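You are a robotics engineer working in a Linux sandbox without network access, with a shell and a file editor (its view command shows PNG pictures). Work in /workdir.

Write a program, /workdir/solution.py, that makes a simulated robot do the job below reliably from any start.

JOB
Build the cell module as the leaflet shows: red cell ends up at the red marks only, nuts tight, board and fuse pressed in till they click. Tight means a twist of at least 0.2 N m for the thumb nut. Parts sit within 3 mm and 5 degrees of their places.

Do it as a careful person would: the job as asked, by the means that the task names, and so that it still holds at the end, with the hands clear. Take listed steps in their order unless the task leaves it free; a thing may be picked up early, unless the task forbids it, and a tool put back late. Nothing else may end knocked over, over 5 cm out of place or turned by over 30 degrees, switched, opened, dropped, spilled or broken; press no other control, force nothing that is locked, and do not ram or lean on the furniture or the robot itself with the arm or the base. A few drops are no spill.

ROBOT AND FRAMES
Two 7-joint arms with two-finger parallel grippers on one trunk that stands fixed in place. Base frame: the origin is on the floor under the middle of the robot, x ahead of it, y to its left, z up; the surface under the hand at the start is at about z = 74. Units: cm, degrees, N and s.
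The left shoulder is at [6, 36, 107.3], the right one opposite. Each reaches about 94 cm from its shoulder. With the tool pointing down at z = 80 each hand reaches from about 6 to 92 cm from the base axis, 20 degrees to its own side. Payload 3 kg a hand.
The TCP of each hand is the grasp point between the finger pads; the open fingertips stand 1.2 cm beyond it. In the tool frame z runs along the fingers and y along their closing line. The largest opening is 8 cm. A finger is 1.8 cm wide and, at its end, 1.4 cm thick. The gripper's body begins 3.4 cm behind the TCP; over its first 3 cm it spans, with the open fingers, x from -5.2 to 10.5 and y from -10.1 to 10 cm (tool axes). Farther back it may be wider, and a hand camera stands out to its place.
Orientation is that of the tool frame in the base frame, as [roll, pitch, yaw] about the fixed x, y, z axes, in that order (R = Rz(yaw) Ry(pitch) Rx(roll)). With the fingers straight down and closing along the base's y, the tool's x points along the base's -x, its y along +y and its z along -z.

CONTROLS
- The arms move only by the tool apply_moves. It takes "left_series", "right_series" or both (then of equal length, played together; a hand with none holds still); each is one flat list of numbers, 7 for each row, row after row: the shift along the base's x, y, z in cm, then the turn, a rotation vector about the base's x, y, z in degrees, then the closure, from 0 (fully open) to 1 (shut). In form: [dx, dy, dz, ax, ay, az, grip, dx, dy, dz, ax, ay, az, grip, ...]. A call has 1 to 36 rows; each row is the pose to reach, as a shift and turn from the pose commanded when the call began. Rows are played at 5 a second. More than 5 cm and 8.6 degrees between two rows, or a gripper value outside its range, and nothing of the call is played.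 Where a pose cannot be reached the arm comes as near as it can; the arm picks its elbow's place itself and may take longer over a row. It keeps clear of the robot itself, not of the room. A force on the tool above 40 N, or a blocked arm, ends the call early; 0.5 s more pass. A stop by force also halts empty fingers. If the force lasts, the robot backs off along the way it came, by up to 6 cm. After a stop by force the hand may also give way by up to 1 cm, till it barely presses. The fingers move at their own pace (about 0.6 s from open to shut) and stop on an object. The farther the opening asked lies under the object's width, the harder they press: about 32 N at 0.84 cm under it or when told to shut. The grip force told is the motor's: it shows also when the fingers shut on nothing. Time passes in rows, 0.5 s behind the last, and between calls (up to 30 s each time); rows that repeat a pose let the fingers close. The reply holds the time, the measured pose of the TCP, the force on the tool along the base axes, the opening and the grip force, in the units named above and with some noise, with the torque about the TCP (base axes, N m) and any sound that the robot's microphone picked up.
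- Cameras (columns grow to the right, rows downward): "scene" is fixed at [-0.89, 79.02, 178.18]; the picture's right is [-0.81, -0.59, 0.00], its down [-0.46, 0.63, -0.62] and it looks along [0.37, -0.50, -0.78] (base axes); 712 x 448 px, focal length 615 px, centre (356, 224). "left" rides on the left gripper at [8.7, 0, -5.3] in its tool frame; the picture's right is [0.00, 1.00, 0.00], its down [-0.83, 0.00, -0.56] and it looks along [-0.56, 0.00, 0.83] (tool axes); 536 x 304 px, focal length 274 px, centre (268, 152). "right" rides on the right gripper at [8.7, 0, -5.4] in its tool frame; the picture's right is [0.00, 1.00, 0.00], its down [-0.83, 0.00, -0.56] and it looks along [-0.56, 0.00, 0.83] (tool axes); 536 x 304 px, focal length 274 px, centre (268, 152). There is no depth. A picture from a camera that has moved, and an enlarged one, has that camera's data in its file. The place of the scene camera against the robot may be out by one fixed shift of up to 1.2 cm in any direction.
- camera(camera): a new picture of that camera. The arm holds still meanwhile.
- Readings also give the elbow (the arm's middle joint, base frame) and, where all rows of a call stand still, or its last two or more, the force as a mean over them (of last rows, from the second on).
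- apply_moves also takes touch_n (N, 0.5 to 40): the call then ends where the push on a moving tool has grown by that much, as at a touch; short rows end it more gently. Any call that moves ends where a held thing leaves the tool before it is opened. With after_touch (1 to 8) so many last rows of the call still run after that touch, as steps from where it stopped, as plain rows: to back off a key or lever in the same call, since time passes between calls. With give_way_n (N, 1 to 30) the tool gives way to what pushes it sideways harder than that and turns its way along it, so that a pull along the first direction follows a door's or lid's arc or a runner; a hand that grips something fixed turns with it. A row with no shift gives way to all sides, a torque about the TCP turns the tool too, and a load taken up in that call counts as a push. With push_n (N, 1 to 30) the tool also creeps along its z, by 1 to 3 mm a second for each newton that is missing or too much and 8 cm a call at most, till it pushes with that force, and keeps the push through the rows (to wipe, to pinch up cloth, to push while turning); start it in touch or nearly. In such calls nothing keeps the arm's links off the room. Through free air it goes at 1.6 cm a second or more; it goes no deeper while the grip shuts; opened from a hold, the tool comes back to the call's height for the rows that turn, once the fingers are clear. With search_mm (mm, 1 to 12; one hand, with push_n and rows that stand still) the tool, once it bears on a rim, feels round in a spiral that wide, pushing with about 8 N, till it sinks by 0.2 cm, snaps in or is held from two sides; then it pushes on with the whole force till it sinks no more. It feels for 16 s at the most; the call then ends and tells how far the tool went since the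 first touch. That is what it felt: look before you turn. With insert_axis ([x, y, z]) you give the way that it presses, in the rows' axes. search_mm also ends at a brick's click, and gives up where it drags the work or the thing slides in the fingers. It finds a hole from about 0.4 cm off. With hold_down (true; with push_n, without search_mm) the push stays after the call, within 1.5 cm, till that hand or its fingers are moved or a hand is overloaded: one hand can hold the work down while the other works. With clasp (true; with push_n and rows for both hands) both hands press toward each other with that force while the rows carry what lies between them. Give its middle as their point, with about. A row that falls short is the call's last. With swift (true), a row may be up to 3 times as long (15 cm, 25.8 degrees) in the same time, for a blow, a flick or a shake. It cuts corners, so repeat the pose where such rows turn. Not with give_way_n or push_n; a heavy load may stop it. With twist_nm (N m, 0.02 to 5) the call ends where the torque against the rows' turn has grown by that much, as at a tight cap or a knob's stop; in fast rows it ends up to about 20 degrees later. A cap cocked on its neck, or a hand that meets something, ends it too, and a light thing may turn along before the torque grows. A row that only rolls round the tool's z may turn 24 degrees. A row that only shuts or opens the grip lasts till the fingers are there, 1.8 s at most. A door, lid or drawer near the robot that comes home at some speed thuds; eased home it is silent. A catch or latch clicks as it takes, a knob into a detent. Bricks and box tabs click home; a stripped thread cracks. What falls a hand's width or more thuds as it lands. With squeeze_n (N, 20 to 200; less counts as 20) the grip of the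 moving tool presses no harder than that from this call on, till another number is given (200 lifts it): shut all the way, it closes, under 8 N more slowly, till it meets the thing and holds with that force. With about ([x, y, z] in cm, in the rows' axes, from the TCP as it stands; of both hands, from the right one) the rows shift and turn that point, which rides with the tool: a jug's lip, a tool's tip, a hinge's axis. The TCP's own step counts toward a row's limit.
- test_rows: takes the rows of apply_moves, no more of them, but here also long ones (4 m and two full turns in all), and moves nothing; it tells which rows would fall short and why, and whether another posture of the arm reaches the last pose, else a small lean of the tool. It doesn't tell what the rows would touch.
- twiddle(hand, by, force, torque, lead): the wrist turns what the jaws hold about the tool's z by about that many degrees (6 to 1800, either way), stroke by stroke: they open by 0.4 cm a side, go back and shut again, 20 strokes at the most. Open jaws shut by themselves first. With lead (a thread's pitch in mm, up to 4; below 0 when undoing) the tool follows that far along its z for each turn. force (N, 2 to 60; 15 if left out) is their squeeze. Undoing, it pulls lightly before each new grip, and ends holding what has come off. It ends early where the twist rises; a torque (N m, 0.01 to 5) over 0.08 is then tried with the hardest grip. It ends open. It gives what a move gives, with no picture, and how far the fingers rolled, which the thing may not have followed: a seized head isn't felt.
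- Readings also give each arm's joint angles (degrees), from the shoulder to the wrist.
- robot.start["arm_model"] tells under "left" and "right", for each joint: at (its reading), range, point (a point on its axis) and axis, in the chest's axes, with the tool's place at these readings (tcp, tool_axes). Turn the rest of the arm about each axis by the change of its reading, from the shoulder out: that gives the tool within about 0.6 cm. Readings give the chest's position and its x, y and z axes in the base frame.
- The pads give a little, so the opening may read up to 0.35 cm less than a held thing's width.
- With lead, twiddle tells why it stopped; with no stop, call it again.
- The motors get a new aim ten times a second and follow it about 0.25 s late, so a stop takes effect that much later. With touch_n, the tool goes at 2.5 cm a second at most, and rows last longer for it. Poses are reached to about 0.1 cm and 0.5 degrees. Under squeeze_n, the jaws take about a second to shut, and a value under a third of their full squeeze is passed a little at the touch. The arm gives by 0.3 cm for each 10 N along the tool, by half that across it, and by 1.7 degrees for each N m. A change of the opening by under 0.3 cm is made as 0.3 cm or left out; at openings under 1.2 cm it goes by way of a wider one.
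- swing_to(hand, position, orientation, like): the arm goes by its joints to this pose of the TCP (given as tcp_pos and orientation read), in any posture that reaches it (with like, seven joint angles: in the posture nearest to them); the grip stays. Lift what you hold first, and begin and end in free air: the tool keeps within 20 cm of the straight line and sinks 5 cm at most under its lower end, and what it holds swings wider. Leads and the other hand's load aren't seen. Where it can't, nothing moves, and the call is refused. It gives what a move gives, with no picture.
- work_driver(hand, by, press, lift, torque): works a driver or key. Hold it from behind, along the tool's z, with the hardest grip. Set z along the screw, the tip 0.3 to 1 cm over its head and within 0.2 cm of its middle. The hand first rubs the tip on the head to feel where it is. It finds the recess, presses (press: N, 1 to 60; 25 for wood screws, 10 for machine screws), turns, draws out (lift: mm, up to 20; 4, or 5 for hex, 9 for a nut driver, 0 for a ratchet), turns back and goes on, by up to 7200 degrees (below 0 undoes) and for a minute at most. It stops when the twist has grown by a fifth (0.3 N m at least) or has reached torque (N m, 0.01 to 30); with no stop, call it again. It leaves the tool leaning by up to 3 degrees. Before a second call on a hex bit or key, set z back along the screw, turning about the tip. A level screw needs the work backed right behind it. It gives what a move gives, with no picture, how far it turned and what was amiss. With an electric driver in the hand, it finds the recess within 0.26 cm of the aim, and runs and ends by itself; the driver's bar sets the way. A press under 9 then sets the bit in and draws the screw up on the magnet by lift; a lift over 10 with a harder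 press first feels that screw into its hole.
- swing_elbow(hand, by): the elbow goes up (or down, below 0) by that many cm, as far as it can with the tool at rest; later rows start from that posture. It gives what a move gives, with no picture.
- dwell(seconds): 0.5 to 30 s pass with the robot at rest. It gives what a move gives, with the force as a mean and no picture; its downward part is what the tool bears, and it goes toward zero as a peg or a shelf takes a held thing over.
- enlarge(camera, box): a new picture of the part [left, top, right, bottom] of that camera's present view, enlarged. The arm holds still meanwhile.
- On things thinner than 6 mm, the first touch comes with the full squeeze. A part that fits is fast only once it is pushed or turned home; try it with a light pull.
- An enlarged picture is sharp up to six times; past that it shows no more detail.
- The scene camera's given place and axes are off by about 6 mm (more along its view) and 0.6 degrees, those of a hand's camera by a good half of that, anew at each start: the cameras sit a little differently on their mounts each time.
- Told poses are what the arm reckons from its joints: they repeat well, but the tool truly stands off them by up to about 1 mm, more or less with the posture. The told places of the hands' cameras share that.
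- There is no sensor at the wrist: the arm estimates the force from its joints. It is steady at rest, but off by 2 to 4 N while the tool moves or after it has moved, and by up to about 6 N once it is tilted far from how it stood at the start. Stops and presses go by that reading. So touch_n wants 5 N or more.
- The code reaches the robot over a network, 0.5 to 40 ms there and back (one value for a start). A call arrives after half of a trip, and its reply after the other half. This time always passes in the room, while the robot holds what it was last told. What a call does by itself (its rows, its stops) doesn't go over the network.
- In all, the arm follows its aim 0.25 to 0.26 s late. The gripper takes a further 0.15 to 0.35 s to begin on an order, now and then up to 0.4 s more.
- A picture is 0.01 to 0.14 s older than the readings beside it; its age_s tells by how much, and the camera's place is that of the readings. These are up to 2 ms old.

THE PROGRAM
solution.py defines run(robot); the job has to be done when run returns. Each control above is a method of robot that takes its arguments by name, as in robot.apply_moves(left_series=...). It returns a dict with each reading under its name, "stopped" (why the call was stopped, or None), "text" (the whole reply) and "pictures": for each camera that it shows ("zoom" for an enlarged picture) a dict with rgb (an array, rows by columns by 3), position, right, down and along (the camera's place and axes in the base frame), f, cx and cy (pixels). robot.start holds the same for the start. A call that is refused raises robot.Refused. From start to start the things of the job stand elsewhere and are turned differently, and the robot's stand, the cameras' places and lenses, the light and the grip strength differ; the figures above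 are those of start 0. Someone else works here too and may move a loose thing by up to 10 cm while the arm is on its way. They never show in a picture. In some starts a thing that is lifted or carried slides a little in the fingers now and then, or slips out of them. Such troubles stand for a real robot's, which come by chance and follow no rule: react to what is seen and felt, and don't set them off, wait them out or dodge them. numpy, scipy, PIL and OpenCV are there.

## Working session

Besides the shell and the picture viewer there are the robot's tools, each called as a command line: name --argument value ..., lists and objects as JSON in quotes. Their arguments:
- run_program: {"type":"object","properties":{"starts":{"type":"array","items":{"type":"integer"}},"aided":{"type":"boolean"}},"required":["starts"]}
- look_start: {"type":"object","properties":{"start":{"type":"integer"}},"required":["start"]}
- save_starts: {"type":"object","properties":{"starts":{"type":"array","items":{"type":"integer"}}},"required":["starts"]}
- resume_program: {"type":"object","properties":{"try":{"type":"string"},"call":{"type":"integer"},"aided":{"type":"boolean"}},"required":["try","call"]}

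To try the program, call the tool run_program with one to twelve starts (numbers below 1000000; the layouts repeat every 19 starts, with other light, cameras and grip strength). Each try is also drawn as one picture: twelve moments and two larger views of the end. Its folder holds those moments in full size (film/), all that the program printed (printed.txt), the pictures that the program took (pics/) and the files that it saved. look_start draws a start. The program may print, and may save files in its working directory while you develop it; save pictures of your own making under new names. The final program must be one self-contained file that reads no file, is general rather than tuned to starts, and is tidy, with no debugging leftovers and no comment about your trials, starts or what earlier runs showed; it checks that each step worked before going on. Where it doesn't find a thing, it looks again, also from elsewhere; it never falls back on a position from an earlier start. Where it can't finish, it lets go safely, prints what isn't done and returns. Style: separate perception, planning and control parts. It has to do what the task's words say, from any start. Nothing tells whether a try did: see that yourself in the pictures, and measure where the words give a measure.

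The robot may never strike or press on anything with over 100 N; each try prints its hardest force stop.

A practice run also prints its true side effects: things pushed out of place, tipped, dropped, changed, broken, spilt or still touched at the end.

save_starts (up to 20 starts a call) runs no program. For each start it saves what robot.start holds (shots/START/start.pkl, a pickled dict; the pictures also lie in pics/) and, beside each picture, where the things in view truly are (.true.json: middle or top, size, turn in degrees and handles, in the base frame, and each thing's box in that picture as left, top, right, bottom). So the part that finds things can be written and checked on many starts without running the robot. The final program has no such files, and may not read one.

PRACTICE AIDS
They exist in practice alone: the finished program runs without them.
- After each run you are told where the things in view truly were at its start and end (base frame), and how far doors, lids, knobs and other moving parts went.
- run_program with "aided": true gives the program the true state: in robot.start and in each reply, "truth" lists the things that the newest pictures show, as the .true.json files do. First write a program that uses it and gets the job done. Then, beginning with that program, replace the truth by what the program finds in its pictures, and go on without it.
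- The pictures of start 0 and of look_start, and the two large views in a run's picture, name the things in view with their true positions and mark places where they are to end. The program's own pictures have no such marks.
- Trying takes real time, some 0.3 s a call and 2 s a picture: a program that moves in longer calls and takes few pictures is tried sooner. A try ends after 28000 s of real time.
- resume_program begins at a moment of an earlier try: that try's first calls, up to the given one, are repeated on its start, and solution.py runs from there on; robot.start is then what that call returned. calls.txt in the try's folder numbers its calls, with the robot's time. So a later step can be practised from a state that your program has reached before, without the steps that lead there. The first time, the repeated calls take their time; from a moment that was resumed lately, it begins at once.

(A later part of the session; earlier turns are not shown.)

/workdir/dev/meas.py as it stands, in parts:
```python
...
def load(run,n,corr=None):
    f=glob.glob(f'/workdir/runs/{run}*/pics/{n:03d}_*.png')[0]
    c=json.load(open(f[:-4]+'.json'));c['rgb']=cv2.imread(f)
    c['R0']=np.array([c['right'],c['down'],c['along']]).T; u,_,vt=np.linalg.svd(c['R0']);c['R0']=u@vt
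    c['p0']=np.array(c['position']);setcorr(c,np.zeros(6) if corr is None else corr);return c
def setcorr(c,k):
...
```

View /workdir/v/a.png

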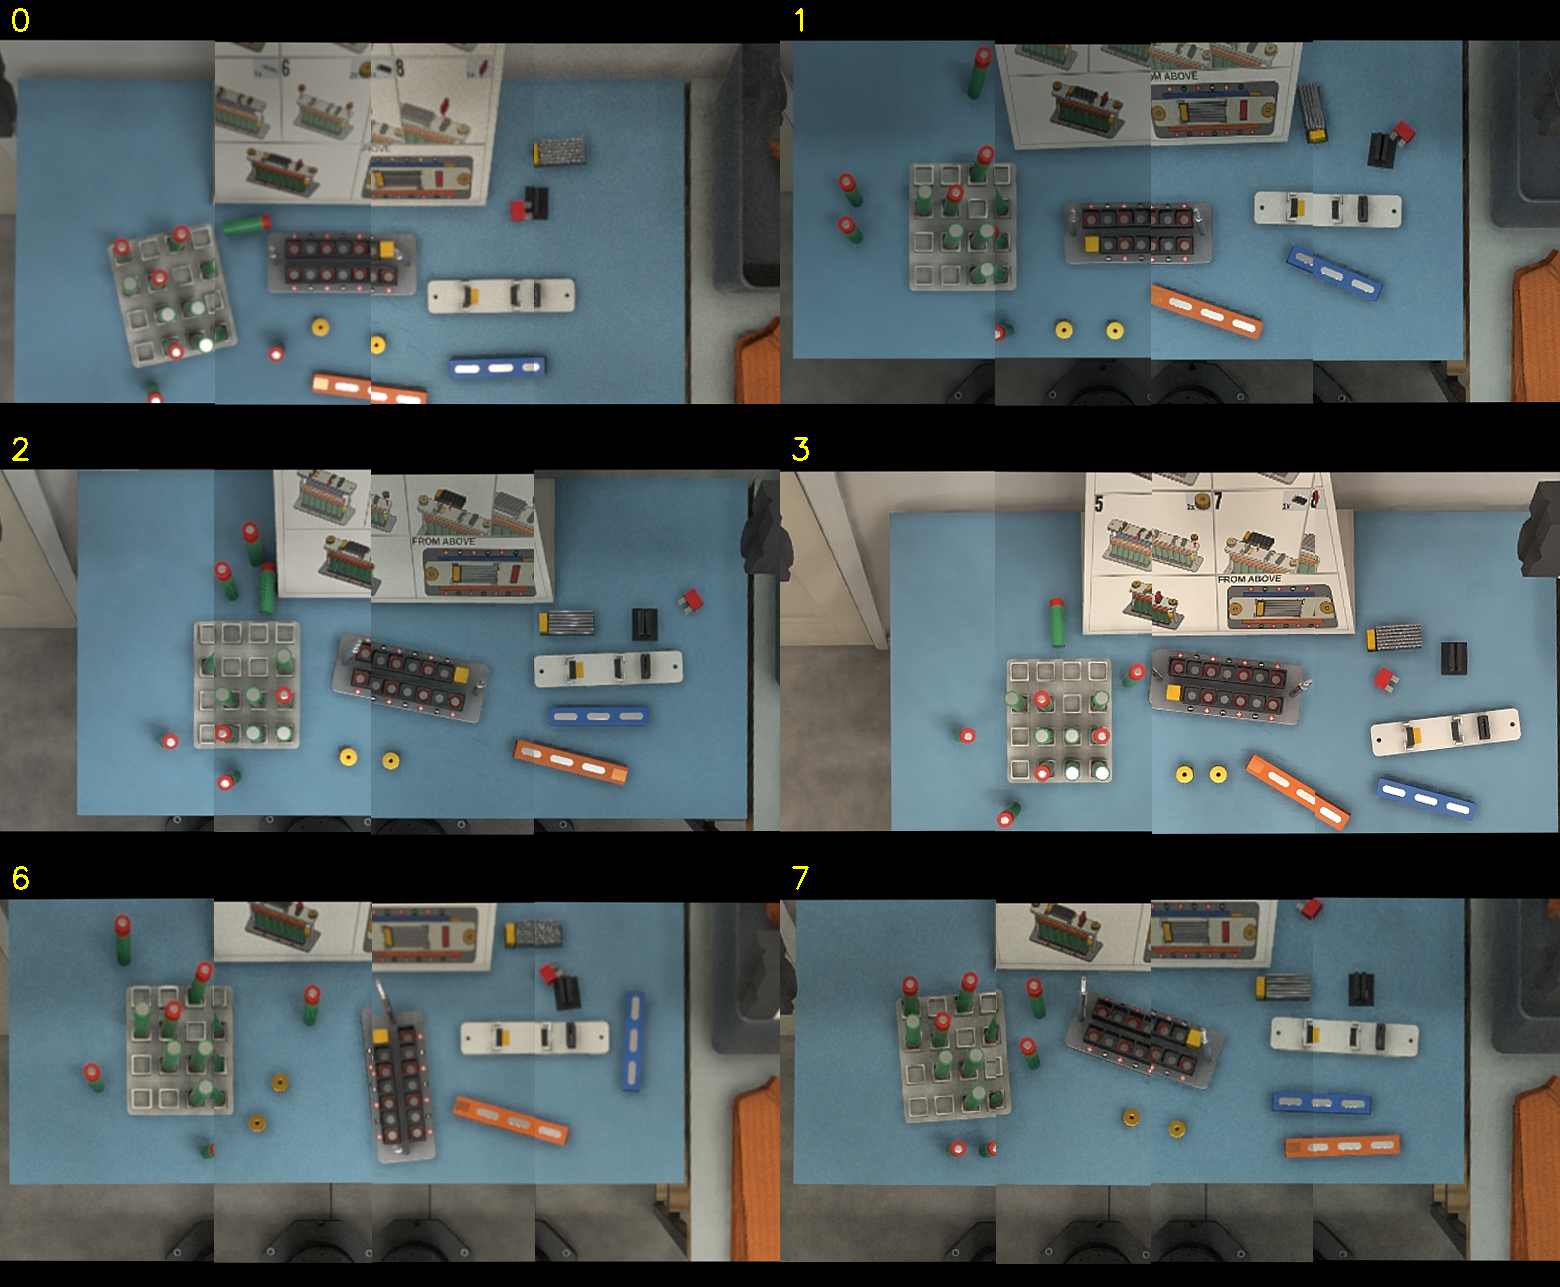

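View /workdir/v/b.png

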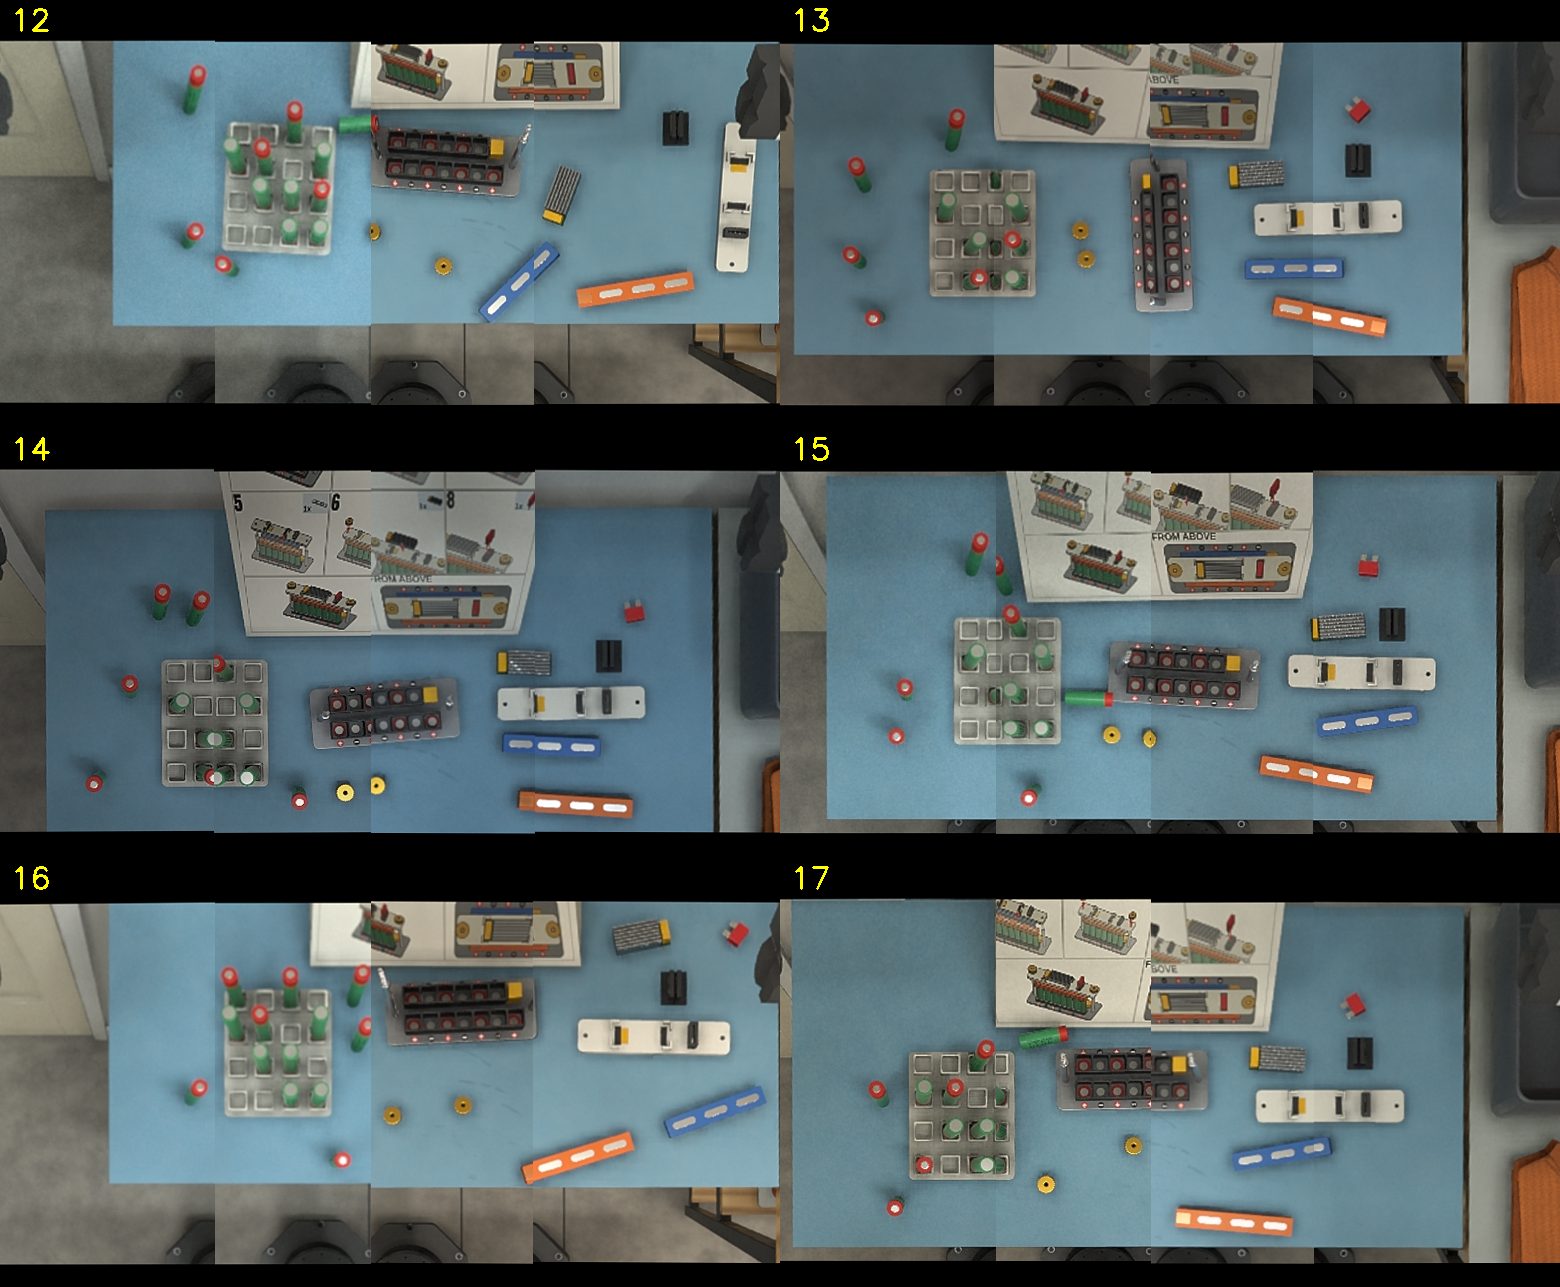

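```bash
cd /workdir
mkdir -p src; cat > src/00_head.py <<'E'
"""Builds the battery cell module that the leaflet shows.

The file has five parts: geometry, part models, perception, planning and control, and the job.
Lengths are in cm, angles in degrees and forces in N. A pose is a 4 x 4 matrix in the base frame.
"""
import itertools
from collections import namedtuple

import cv2
import numpy as np
from scipy.spatial.transform import Rotation

# ======================================================================================
# Geometry
# ======================================================================================

TABLE_Z = 74.0
UP = np.array([0.0, 0.0, 1.0])


def shift(x=0.0, y=0.0, z=0.0):
    pose = np.eye(4)
    pose[:3, 3] = x, y, z
    return pose


def turn(x=0.0, y=0.0, z=0.0):
    """The pose of a rotation vector."""
    pose = np.eye(4)
    pose[:3, :3] = Rotation.from_rotvec([x, y, z], degrees=True).as_matrix()
    return pose


def flat_pose(x, y, yaw, z=TABLE_Z):
    return shift(x, y, z) @ turn(z=yaw)


def inverse(pose):
    result = np.eye(4)
    result[:3, :3] = pose[:3, :3].T
    result[:3, 3] = -pose[:3, :3].T @ pose[:3, 3]
    return result


def apply(pose, points):
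    return np.asarray(points, float) @ pose[:3, :3].T + pose[:3, 3]


def rotation_between(start, end):
    """The rotation vector, in base axes, that takes one pose's axes to another's."""
    return Rotation.from_matrix(end[:3, :3] @ start[:3, :3].T).as_rotvec(degrees=True)


def heading(vector):
    return float(np.degrees(np.arctan2(vector[1], vector[0])))


def yaw_of(pose):
    return heading(pose[:3, 0])


def tilt_of(pose):
    return float(np.degrees(np.arccos(np.clip(pose[2, 2], -1, 1))))


def wrap(angle):
    return (angle + 180.0) % 360.0 - 180.0


def length(vector):
    return float(np.linalg.norm(vector))


def unit(vectors):
    return vectors / np.maximum(np.linalg.norm(vectors, axis=-1, keepdims=True), 1e-9)


def raised(pose, height):
    return shift(z=height) @ pose


def tool_pose(point, yaw=0.0, lean=0.0):
    """A pose of the TCP. At yaw 0 the hand camera is on the robot's side of the fingers;
    a positive lean lifts the camera, so that it looks down more steeply."""
    return shift(*point) @ turn(z=yaw) @ turn(y=lean) @ turn(y=180)

E
cat > src/10_shapes.py <<'E'

# ======================================================================================
# Part models
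# ======================================================================================

PAINTS = {
    "table": (90, 135, 160), "plate": (120, 120, 122), "black": (58, 58, 60), "hole": (35, 40, 45),
    "red": (180, 42, 42), "green": (50, 130, 70), "silver": (175, 175, 175), "yellow": (215, 165, 35),
    "white": (190, 190, 180), "orange": (210, 105, 48), "blue": (42, 78, 150), "tray": (150, 150, 145),
    "fins": (95, 95, 98), "board": (25, 75, 45), "unknown": (0, 0, 0),
}
PAINT_INDEX = {name: index for index, name in enumerate(PAINTS)}
PAINT_RGB = np.array(list(PAINTS.values()), float)
FILM = 0.004

Prism = namedtuple("Prism", "outline low high paint pose")


def box(x0, x1, y0, y1, low, high, paint, corner=0.0, pose=None):
    """A block; its upright edges may be rounded."""
    corners = [(x1, y1), (x0, y1), (x0, y0), (x1, y0)]
    outline = corners
    if corner:
        outline = []
        for quarter, (x, y) in enumerate(corners):
            angles = np.radians(90 * quarter + np.linspace(0, 90, 4))
            middle = np.array([x, y]) - corner * np.sign([np.cos(angles[1]), np.sin(angles[1])])
            outline += list(middle + corner * np.column_stack([np.cos(angles), np.sin(angles)]))
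    return Prism(np.array(outline, float), low, high, paint, np.eye(4) if pose is None else pose)


def disc(x, y, radius, low, high, paint):
    sides = 24 if radius > 0.8 else 16
    angles = np.arange(sides) * 2 * np.pi / sides
    radius = radius * 3 / (1 + 2 * np.cos(np.pi / sides))
    return Prism(np.column_stack([x + radius * np.cos(angles), y + radius * np.sin(angles)]), low, high, paint, np.eye(4))


class Shape:
    """A rigid union of convex prisms, with points sampled along its edges."""

    def __init__(self, prisms, spacing=0.25):
        self.paint = np.array([PAINT_INDEX[prism.paint] for prism in prisms])
        most = max(len(prism.outline) for prism in prisms) + 2
        self.normals = np.zeros((len(prisms), most, 3))
        self.offsets = np.ones((len(prisms), most))
        corners, edges = [], []
        for index, prism in enumerate(prisms):
            count = len(prism.outline)
            low, high = (apply(prism.pose, np.column_stack([prism.outline, np.full(count, z)]))
                         for z in (prism.low, prism.high))
            up = prism.pose[:3, 2]
            sides = unit(np.cross(np.roll(low, -1, 0) - low, up))
            self.normals[index, :count + 2] = np.vstack([sides, up, -up])
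            self.offsets[index, :count + 2] = np.append((sides * low).sum(1), [up @ high[0], -up @ low[0]])
            corners.append(np.vstack([low, high]))
            for i in range(count if prism.paint != "unknown" else 0):
                j = (i + 1) % count
                edges.append((high[i], high[j], up, sides[i], False))
                if prism.high - prism.low > 0.05:
                    edges.append((low[i], low[j], -up, sides[i], False))
                    edges.append((low[i], high[i], sides[i - 1], sides[i], True))
        self.corners = np.vstack(corners)
        self.centres = np.array([(c.min(0) + c.max(0)) / 2 for c in corners])
        self.radii = np.array([np.linalg.norm(c - m, axis=1).max() for c, m in zip(corners, self.centres)])
        self.edges = edges
        samples = []
        for start, end, first, second, upright in edges:
            count = max(1, round(length(end - start) / spacing))
            along = unit(end - start)
            samples += [(start + (end - start) * (k + 0.5) / count, along, first, second, upright) for k in range(count)]
        if samples:
            self.points, self.tangents, self.face_a, self.face_b, self.upright = map(np.array, zip(*samples))

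    def cast(self, origin, rays):
        """For unit rays from one origin: distance to the first hit, its paint and its normal."""
        depth, paint, normal = np.full(len(rays), np.inf), np.zeros(len(rays), int), np.zeros((len(rays), 3))
        towards = self.centres - origin
        along = rays @ towards.T
        ray, prism = np.nonzero((towards ** 2).sum(1) - along ** 2 < self.radii ** 2)
        if not len(ray):
            return depth, paint, normal
        slope = np.einsum("pkj,pj->pk", self.normals[prism], rays[ray])
        reach = (self.offsets - self.normals @ origin)[prism] / np.where(np.abs(slope) < 1e-9, 1e-9, slope)
        entries = np.where(slope <= -1e-9, reach, -np.inf)
        enter, leave = entries.max(1), np.where(slope > -1e-9, reach, np.inf).min(1)
        hits = np.nonzero((enter < leave) & (enter > 0))[0]
        hits = hits[np.argsort(-enter[hits])]
        depth[ray[hits]] = enter[hits]
        paint[ray[hits]] = self.paint[prism[hits]]
        normal[ray[hits]] = self.normals[prism[hits], entries[hits].argmax(1)]
        return depth, paint, normal

    def clearance(self, points):
        """A lower bound of each point's distance from the shape; negative inside it."""
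        return (np.einsum("mkj,nj->nmk", self.normals, points) - np.where(
            self.normals.any(2), self.offsets, np.inf)).max(2).min(1)

E
cat > src/20_vision.py <<'E'

# ======================================================================================
# Perception: pictures and model fitting
# ======================================================================================

def colour_space(rgb):
    """Log colours as (damped brightness, red-green, yellow-blue): shadows change little in it."""
    mix = np.array([[0.35, 0.35, 0.35], [0.707, -0.707, 0.0], [0.408, 0.408, -0.816]], np.float32)
    return np.log(np.asarray(rgb, np.float32) + 14.0) @ mix.T


def nudged(pose, step):
    """The pose moved by a shift (cm) and a turn (degrees) in its own axes."""
    return pose @ shift(*step[:3]) @ turn(*step[3:])


def offset_from(origin, pose):
    relative = inverse(origin) @ pose
    return np.append(relative[:3, 3], rotation_between(np.eye(4), relative))


class Body:
    """A shape at a pose."""

    def __init__(self, shape, pose):
        self.shape, self.pose = shape, pose

    @property
    def position(self):
        return self.pose[:3, 3]


class Mount:
    """How a hand camera truly sits, as a pose relative to its told place."""

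    def __init__(self):
        self.pose = np.eye(4)


class Picture:
    """A hand camera's picture, with the bodies that ride on the hand at that moment."""

    def __init__(self, data, mount, riders=()):
        self.rgb, self.mount, self.riders = np.asarray(data["rgb"]), mount, list(riders)
        self.focal, self.centre = float(data["f"]), np.array([data["cx"], data["cy"]], float)
        self.size = np.array(self.rgb.shape[1::-1])
        self.told = shift(*data["position"])
        axes = np.column_stack([data["right"], data["down"], data["along"]])
        self.told[:3, :3] = Rotation.from_matrix(axes).as_matrix()
        self.colours = colour_space(self.rgb)
        self._blurred = {}

    @property
    def pose(self):
        return self.told @ self.mount.pose

    def project(self, points):
        local = apply(inverse(self.pose), points)
        return self.centre + self.focal * local[..., :2] / np.maximum(local[..., 2:], 1e-3)

    def rays(self, pixels):
        flat = (np.asarray(pixels, float) - self.centre) / self.focal
        return unit(np.concatenate([flat, np.ones_like(flat[..., :1])], -1)) @ self.pose[:3, :3].T

    def on_level(self, pixels, z):
        """Where the pixels' rays meet the level plane at height z."""
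        origin, rays = self.pose[:3, 3], self.rays(pixels)
        return origin + rays * (z - origin[2]) / np.minimum(rays[..., 2:], -1e-3)

    def shows(self, pixels, margin=0.0):
        return ((pixels > margin) & (pixels < self.size - margin)).all(-1)

    def sample(self, pixels, blur):
        blur = round(blur * 2) / 2
        if blur not in self._blurred:
            self._blurred[blur] = cv2.GaussianBlur(self.colours, (0, 0), blur)
        grid = (pixels - 0.5).astype(np.float32)
        return cv2.remap(self._blurred[blur], grid[..., 0], grid[..., 1], cv2.INTER_LINEAR,
                         borderMode=cv2.BORDER_REPLICATE)

    def trace(self, pixels, bodies):
        """What the model shows at the pixels: depth, paint and the upward part of the normal."""
        origin, rays = self.pose[:3, 3], self.rays(pixels)
        depth = (TABLE_Z - origin[2]) / np.minimum(rays[:, 2], -1e-3)
        paint, upward = np.full(len(rays), PAINT_INDEX["table"]), np.ones(len(rays))
        for body in [*bodies, *self.riders]:
            back = inverse(body.pose)
            its_depth, its_paint, normal = body.shape.cast(apply(back, origin), rays @ back[:3, :3].T)
            nearer = its_depth < depth
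            depth[nearer], paint[nearer] = its_depth[nearer], its_paint[nearer]
            upward[nearer] = normal[nearer] @ body.pose[2, :3]
        return depth, paint, upward


class Edges:
    """The edge points of a body that a picture should show, with the colour step across each."""

    MOST = 700

    def __init__(self, picture, body, others):
        self.picture, self.body = picture, body
        shape = body.shape
        eye = apply(inverse(body.pose), picture.pose[:3, 3])
        sight = eye - shape.points
        front_a, front_b = (sight * shape.face_a).sum(1) > 0, (sight * shape.face_b).sum(1) > 0
        chosen = np.nonzero(np.where(shape.upright, front_a != front_b, front_a | front_b))[0]
        chosen = chosen[picture.shows(picture.project(apply(body.pose, shape.points[chosen])), 4)]
        self.index = chosen[::len(chosen) // (2 * self.MOST) + 1]
        pixels, normals = self.locate()
        bodies = [body] + [other for other in others if other is not body]
        depth, paint, upward = picture.trace(np.vstack([pixels - 1.2 * normals, pixels + 1.2 * normals]), bodies)
        shade = 0.5 + 0.5 * np.clip(upward, 0, 1)
        before, after = np.split(colour_space(PAINT_RGB[paint] * shade[:, None]), 2)
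        own_depth = np.linalg.norm(sight[self.index], axis=1)
        slack = 0.1 + 5 * own_depth / picture.focal
        nearest = np.minimum(*np.split(depth, 2))
        touches = np.minimum(*np.split(np.abs(depth - np.tile(own_depth, 2)), 2)) < slack
        known = np.logical_and(*np.split(paint != PAINT_INDEX["unknown"], 2))
        step = after - before
        usable = known & touches & (nearest > own_depth - slack) & (np.linalg.norm(step, axis=1) > 0.25)
        same_paint = np.equal(*np.split(paint, 2))
        self.index, self.step = self.index[usable], step[usable]
        self.trust = np.where(same_paint, 0.3, 1.0)[usable]

    def locate(self):
        shape, pose = self.body.shape, self.body.pose
        points = shape.points[self.index]
        pixels = self.picture.project(apply(pose, points))
        along = unit(self.picture.project(apply(pose, points + 0.01 * shape.tangents[self.index])) - pixels)
        return pixels, along[:, ::-1] * [1, -1]

    def match(self, reach):
        """Looks across each edge point, up to reach pixels either way, for its colour step."""
        pixels, self.normals = self.locate()
        self.found, self.targets = np.zeros(len(pixels), bool), pixels
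        if not len(pixels):
            return
        stride = max(0.5, reach / 16)
        offsets = np.arange(-np.ceil(reach / stride) - 2, np.ceil(reach / stride) + 3) * stride
        blur = max(1.0, stride)
        profile = self.picture.sample(pixels[:, None] + offsets[:, None] * self.normals[:, None], blur)
        slope = (profile[:, 2:] - profile[:, :-2]) * (2.5 * blur / (2 * stride))
        response = np.einsum("nkc,nc->nk", slope, unit(self.step))
        response *= np.clip(response / (np.linalg.norm(slope, axis=2) + 1e-6), 0, 1)
        left, middle, right = response[:, :-2], response[:, 1:-1], response[:, 2:]
        offsets = offsets[2:-2]
        enough = np.minimum(0.12 * np.linalg.norm(self.step, axis=1, keepdims=True), 0.1) + 0.02
        peaks = (middle >= left) & (middle > right) & (middle > enough)
        best = np.where(peaks, np.sqrt(np.abs(middle)) * np.exp(-0.5 * (offsets / reach) ** 2), 0).argmax(1)
        pick = np.arange(len(best)), best
        bend = np.minimum(left[pick] - 2 * middle[pick] + right[pick], -1e-9)
        distance = offsets[best] + stride * np.clip(0.5 * (left[pick] - right[pick]) / bend, -1, 1)
        self.found, self.targets = peaks[pick], pixels + distance[:, None] * self.normals

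    def errors(self):
        """The pixel errors of the matched points, and their slopes by a step of the body and of the camera."""
        points = self.body.shape.points[self.index]
        relative = inverse(self.picture.pose) @ self.body.pose
        seen = apply(relative, points)
        flat = seen[:, :2] / seen[:, 2:]
        error = ((self.targets - self.picture.centre - self.picture.focal * flat) * self.normals).sum(1)
        pull = np.column_stack([self.normals, -(self.normals * flat).sum(1)]) * self.picture.focal / seen[:, 2:]
        own_pull = pull @ relative[:3, :3]
        by_body = np.hstack([own_pull, np.radians(np.cross(points, own_pull))])
        return error, by_body, -np.hstack([pull, np.radians(np.cross(seen, pull))])

    def support(self, pixels=1.5):
        """Weight of the edge points that the picture confirms, and of all that it should show."""
        self.match(2 * pixels)
        good = self.found & (np.abs(self.errors()[0]) < pixels)
        return self.trust[good].sum(), self.trust.sum()


def fit(pictures, spreads, others=(), reach=0.6, rounds=6):
    """Moves bodies and camera mounts until the models' edges lie on those in the pictures.

    spreads maps each thing that may move to the doubt about its present pose (three shifts, three
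    turns, in its own axes); reach is how far off it may be at first. Returns the share of the
    expected edges that the pictures confirm.
    """
    things = list(spreads)
    bodies = [thing for thing in things if isinstance(thing, Body)]
    priors = [thing.pose for thing in things]
    stiffness = np.concatenate([1 / np.square(spreads[thing]) for thing in things])
    for number in range(rounds):
        if number % 2 == 0:
            sets = [Edges(picture, body, [*bodies, *others]) for picture in pictures for body in bodies]
        scales = []
        for edges in sets:
            widest = max(3.0, reach * edges.picture.focal / length(edges.body.position - edges.picture.pose[:3, 3]))
            scales.append(widest * (3.0 / widest) ** min(1.0, number / max(1, rounds - 2)))
            edges.match(scales[-1])
        for softness in (0.6, 0.35, 0.2):
            matrix = np.diag(stiffness)
            vector = -stiffness * np.concatenate([offset_from(p, t.pose) for p, t in zip(priors, things)])
            for edges, scale in zip(sets, scales):
                error, by_body, by_camera = edges.errors()
                slopes = np.zeros((len(error), 6 * len(things)))
                for thing, block in ((edges.body, by_body), (edges.picture.mount, by_camera)):
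                    if thing in spreads:
                        slopes[:, 6 * things.index(thing):][:, :6] = block
                weight = edges.found * edges.trust / (1 + (error / (softness * scale)) ** 2) ** 2 / (0.5 * scale) ** 2
                matrix += slopes.T @ (slopes * weight[:, None])
                vector += slopes.T @ (weight * error)
            for thing, step in zip(things, np.linalg.solve(matrix, vector).reshape(-1, 6)):
                thing.pose = nudged(thing.pose, step)
    return agreement(pictures, bodies, others)


def agreement(pictures, bodies, others=(), tolerance=0.06):
    """The share of the bodies' expected edges that the pictures show within the tolerance."""
    confirmed, expected = 0.0, 0.0
    for picture, body in itertools.product(pictures, bodies):
        pixels = max(1.2, tolerance * picture.focal / length(body.position - picture.pose[:3, 3]))
        good, total = Edges(picture, body, [*bodies, *others]).support(pixels)
        confirmed, expected = confirmed + good, expected + total
    return confirmed / max(expected, 15.0)

E
cat > dev/tools.py <<'E'
import glob,pickle,json,sys,time,os
for f in sorted(glob.glob('/workdir/src/*.py')): exec(compile(open(f).read(),f,'exec'))
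np.set_printoptions(precision=3,suppress=True,linewidth=160)
def loadpic(run,n,mount=None):
    f=glob.glob(f'/workdir/runs/{run}*/pics/{n:03d}_*.png')[0]
    c=json.load(open(f[:-4]+'.json'));c['rgb']=cv2.imread(f)[...,::-1].copy()
    return Picture(c,mount or Mount())
def loadlog(s): return pickle.load(open(glob.glob(f'/workdir/runs/00[67]_start{s}/log.pkl')[0],'rb'))
def draw(pic,bodies,others=(),sc=2,crop=True,rot=True,gamma=0.75):
    im=cv2.resize(pic.rgb[...,::-1],None,fx=sc,fy=sc,interpolation=cv2.INTER_CUBIC)
    im=(255*(im/255.)**gamma).astype(np.uint8);al=[]
    for b in bodies:
        e=Edges(pic,b,[*bodies,*others]);e.match(3);er=e.errors()[0];px,_=e.locate();al.append(px)
        for p,f,r in zip(px,e.found,er):
            cv2.circle(im,(int(p[0]*sc),int(p[1]*sc)),1,(0,255,0) if f and abs(r)<1.2 else (255,0,255),-1)
    al=np.vstack(al)
    if crop and len(al):
        a=np.maximum(0,(al.min(0)-12)*sc).astype(int);b=((al.max(0)+12)*sc).astype(int);im=im[a[1]:b[1],a[0]:b[0]]
    return im[::-1,::-1].copy() if rot else im
def sheet(ims,name='a',W=1600):
    rows=[];row=[];w=0
    for im in ims:
        if row and w+im.shape[1]>W: rows.append(row);row=[];w=0
        row.append(im);w+=im.shape[1]
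    rows.append(row);W=max(sum(i.shape[1] for i in r) for r in rows);out=[]
    for r in rows:
        H=max(i.shape[0] for i in r);M=np.zeros((H,W,3),np.uint8);x=0
        for i in r: M[:i.shape[0],x:x+i.shape[1]]=i;x+=i.shape[1]
        out.append(M)
    cv2.imwrite(f'/workdir/v/{name}.png',np.vstack(out))
def ortho(pic,pose,xr,yr,s=40,gamma=0.65):
    xs=np.arange(xr[0],xr[1],1/s);ys=np.arange(yr[1],yr[0],-1/s);X,Y=np.meshgrid(xs,ys)
    uv=(pic.project(apply(pose,np.stack([X,Y,0*X],-1)))-.5).astype(np.float32)
    im=cv2.remap(pic.rgb[...,::-1].copy(),uv[...,0],uv[...,1],cv2.INTER_CUBIC);im=(255*(im/255.)**gamma).astype(np.uint8)
    for x in range(int(np.ceil(xr[0])),int(xr[1])+1):
        cv2.putText(im,str(x),(int((x-xr[0])*s)-4,10),0,.35,(0,255,255),1)
        for y in range(int(np.ceil(yr[0])),int(yr[1])+1): cv2.drawMarker(im,(int(round((x-xr[0])*s)),int(round((yr[1]-y)*s))),(0,255,255),0,5)
    for y in range(int(np.ceil(yr[0])),int(yr[1])+1): cv2.putText(im,str(y),(0,int((yr[1]-y)*s)+4),0,.35,(0,255,255),1)
    return im
def refine(maker,par,free,groups,iters=5,reach0=8,spacing=.25,verbose=True):
    """groups: list of (pictures, body, body spread, others). Refines geometry parameters."""
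    def pts(sh,ref):
        out=[]
        for (s,e,*_),(s0,e0,*_) in zip(sh.edges,ref.edges):
            n=max(1,round(length(e0-s0)/spacing));out.append(s+(e-s)*((np.arange(n)+.5)/n)[:,None])
        return np.vstack(out)
    for it in range(iters):
        sh=Shape(maker(**par),spacing);D=[(pts(Shape(maker(**{**par,k:par[k]+1e-3}),spacing),sh)-sh.points)/1e-3 for k in free]
        reach=max(2.5,reach0*0.65**it);n=len(free)+6*len(groups);S=[];Er=[];W=[]
        pri=np.concatenate([np.full(len(free),1/.3**2)]+[1/np.square(g[2]) for g in groups])
        for gi,(pics,b,sp,oth) in enumerate(groups):
            b.shape=sh
            for p in pics:
                e=Edges(p,b,oth);e.match(reach);er,jb,_=e.errors();J=np.zeros((len(er),n))
                for k in range(len(free)): J[:,k]=(jb[:,:3]*D[k][e.index]).sum(1)
                J[:,len(free)+6*gi:][:,:6]=jb;S.append(J);Er.append(er);W.append(e.found*e.trust)
        J=np.vstack(S);er=np.concatenate(Er);w0=np.concatenate(W);x=np.zeros(n)
        for soft in(1,.6,.4,.3,.3):
            w=w0/(1+((er-J@x)/(soft*reach))**2)**2;x=np.linalg.solve(J.T@(J*w[:,None])+np.diag(pri),J.T@(w*er))
        for k,name in enumerate(free): par[name]+=x[k]
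        for gi,g in enumerate(groups): g[1].pose=nudged(g[1].pose,x[len(free)+6*gi:][:6])
    sh=Shape(maker(**par),spacing)
    for g in groups: g[1].shape=sh
    if verbose: print({k:round(float(v),3) for k,v in par.items()},'med err',np.median(np.abs(er-J@x)[w0>0]).round(2))
E
cat > dev/m_base.py <<'E'
exec(open('/workdir/dev/tools.py').read())
def base(pz=.6,pitch=2.5,row=2.0,my=4.0,mr=.47,dr=.62,rr=1.02,wz=1.9,inn=1.12,out=1.4,dz=.62,kh=1.0,kz=1.7,sx=10.3,sr=.5,sz=8.6,tr=.3,tz=10.7,L=11.6,W=4.6,cr=.9,kx=7.5):
    P=[box(-L,L,-W,W,0,pz,'plate',cr),box(kx-kh,kx+kh,row-kh,row+kh,pz,kz,'yellow',.12)]
    for s,n in((-1,7),(1,6)):
        y=s*row;x0=-3*pitch-out;x1=(n-4)*pitch+out
        P+=[box(x0,x1,y-out,y-inn,pz,wz,'black'),box(x0,x1,y+inn,y+out,pz,wz,'black'),box(x0,x0+out-inn,y-inn,y+inn,pz,wz,'black'),box(x1-out+inn,x1,y-inn,y+inn,pz,wz,'black')]
        for i in range(n):
            x=(i-3)*pitch
            if i<n-1:P.append(box(x+inn,x+pitch-inn,y-inn,y+inn,pz,wz,'black'))
            P+=[disc(x,y,dr,dz-FILM,dz+FILM,'silver'),disc(x,s*my,mr,pz,pz+FILM,'black' if i%2 else 'red'),disc(x,s*my,mr*.75,pz,pz+2*FILM,'unknown')]
            if i%2==0:P.append(disc(x,y,rr,dz-FILM,dz,'red'))
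        P+=[disc(s*sx,0,sr,pz,sz,'plate'),disc(s*sx,0,tr,sz,tz,'silver')]
    return P
import inspect
par={k:v.default for k,v in inspect.signature(base).parameters.items()}
sh=Shape(base(**par));groups=[]
for s in (1,3,7,13,14):
    log,tr=loadlog(s);b=tr[0]
    for side in('right','left'):
        m=Mount();pics=[Picture(c,m) for t,sd,c,_ in log if t=='b' and sd==side]
        B=Body(sh,flat_pose(*b['centre'][:2],b['yaw']));t0=time.time()
        for p in pics: pass
        sc=fit(pics,{B:[.5,.5,.1,.1,.1,1],m:[.25]*3+[.3]*3},reach=.5,rounds=8)
        print(s,side,round(sc,2),B.position,round(yaw_of(B.pose),2),offset_from(np.eye(4),m.pose),round(time.time()-t0,1))
        groups.append((pics,B,[.5,.5,.1,.1,.1,1],[],m))
for k in range(3):
    refine(base,par,[k for k in par if k not in('L','W','pz','tz')],[g[:4] for g in groups],iters=3,reach0=6 if k==0 else 3)
    for pics,B,sp,_,m in groups:
        sc=fit(pics,{B:sp,m:[.25]*3+[.3]*3},reach=.1,rounds=3)
        if k==2: print(round(sc,2),B.position,offset_from(flat_pose(*B.position[:2],yaw_of(B.pose)),B.pose)[3:5],offset_from(np.eye(4),m.pose))
sheet([draw(p,[groups[0][1]]) for p in groups[0][0][:4]])
E
time python3 dev/m_base.py
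```

```text
1 right 0.65 [54.121  0.001 73.884] 91.06 [ 0.079 -0.324  0.449 -0.749 -0.175  0.054] 0.3
1 left 0.65 [53.867 -0.1   74.202] 90.99 [ 0.112 -0.368 -0.054 -0.124 -0.061  0.1  ] 0.2
3 right 0.63 [ 50.6   -13.975  73.965] 83.19 [-0.1   -0.078 -0.175 -0.444 -0.434  0.145] 0.2
3 left 0.63 [ 50.787 -13.651  74.089] 83.47 [-0.13  -0.077 -1.321 -0.187  0.125  0.054] 0.3
7 right 0.62 [62.23  -0.764 74.058] -108.73 [ 0.302 -0.031 -0.575 -0.067  0.176 -0.214] 0.2
7 left 0.64 [62.148 -0.952 74.125] -109.25 [ 0.081  0.125 -0.787 -0.236 -0.304 -0.279] 0.3
13 right 0.66 [53.403 -3.606 73.982] 2.58 [-0.118 -0.426 -0.406 -0.198  0.067  0.023] 0.3
13 left 0.67 [53.297 -3.522 74.204] 2.39 [ 0.091 -0.344 -0.413  0.27   0.049  0.075] 0.3
14 right 0.61 [46.417 -4.355 74.082] -85.66 [-0.191 -0.096 -0.263 -0.108 -0.407  0.183] 0.3
14 left 0.64 [46.46  -4.212 74.201] -85.51 [ 0.042  0.153 -0.264 -0.246 -0.138  0.189] 0.3
{'pz': 0.6, 'pitch': 2.498, 'row': 1.966, 'my': 3.972, 'mr': 0.491, 'dr': 0.619, 'rr': 1.037, 'wz': 1.884, 'inn': 1.177, 'out': 1.316, 'dz': 0.618, 'kh': 1.032, 'kz': 1.952, 'sx': 10.26, 'sr': 0.523, 'sz': 8.55, 'tr': 0.217, 'tz': 10.7, 'L': 11.6, 'W': 4.6, 'cr': 0.803, 'kx': 7.544} med err 0.48
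{'pz': 0.6, 'pitch': 2.494, 'row': 1.964, 'my': 3.965, 'mr': 0.491, 'dr': 0.616, 'rr': 1.035, 'wz': 1.874, 'inn': 1.185, 'out': 1.308, 'dz': 0.635, 'kh': 1.032, 'kz': 1.949, 'sx': 10.254, 'sr': 0.53, 'sz': 8.537, 'tr': 0.203, 'tz': 10.7, 'L': 11.6, 'W': 4.6, 'cr': 0.825, 'kx': 7.53} med err 0.45
{'pz': 0.6, 'pitch': 2.489, 'row': 1.96, 'my': 3.957, 'mr': 0.492, 'dr': 0.615, 'rr': 1.032, 'wz': 1.851, 'inn': 1.198, 'out': 1.297, 'dz': 0.653, 'kh': 1.027, 'kz': 1.96, 'sx': 10.241, 'sr': 0.528, 'sz': 8.524, 'tr': 0.201, 'tz': 10.7, 'L': 11.6, 'W': 4.6, 'cr': 0.851, 'kx': 7.52} med err 0.49
0.66 [54.094  0.003 73.876] [-0.41  -0.072] [ 0.055 -0.311  0.541 -0.758 -0.111  0.035]
0.64 [53.86  -0.108 74.24 ] [-0.021  0.114] [ 0.127 -0.322 -0.018 -0.126 -0.092 -0.003]
0.63 [ 50.588 -13.971  74.022] [-0.074  0.102] [-0.101 -0.041 -0.156 -0.462 -0.412  0.07 ]
0.63 [ 50.773 -13.65   74.15 ] [-0.044 -0.021] [-0.092 -0.025 -1.305 -0.178  0.075  0.166]
0.66 [62.217 -0.746 74.127] [-0.124 -0.048] [ 0.31   0.006 -0.544 -0.1    0.185 -0.537]
0.64 [62.129 -0.953 74.173] [0.243 0.003] [ 0.132  0.192 -0.759 -0.184 -0.4   -0.425]
0.66 [53.399 -3.608 73.95 ] [ 0.18  -0.113] [-0.123 -0.411 -0.269 -0.214  0.086 -0.024]
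0.64 [53.295 -3.524 74.217] [-0.201  0.001] [ 0.087 -0.308 -0.325  0.254  0.047  0.099]
0.63 [46.403 -4.356 74.135] [ 0.045 -0.167] [-0.209 -0.052 -0.227 -0.117 -0.381 -0.026]
0.67 [46.441 -4.214 74.245] [ 0.184 -0.259] [ 0.058  0.204 -0.217 -0.221 -0.168 -0.033]
real	0m16.735s
user	0m28.401s
sys	0m0.377s
```

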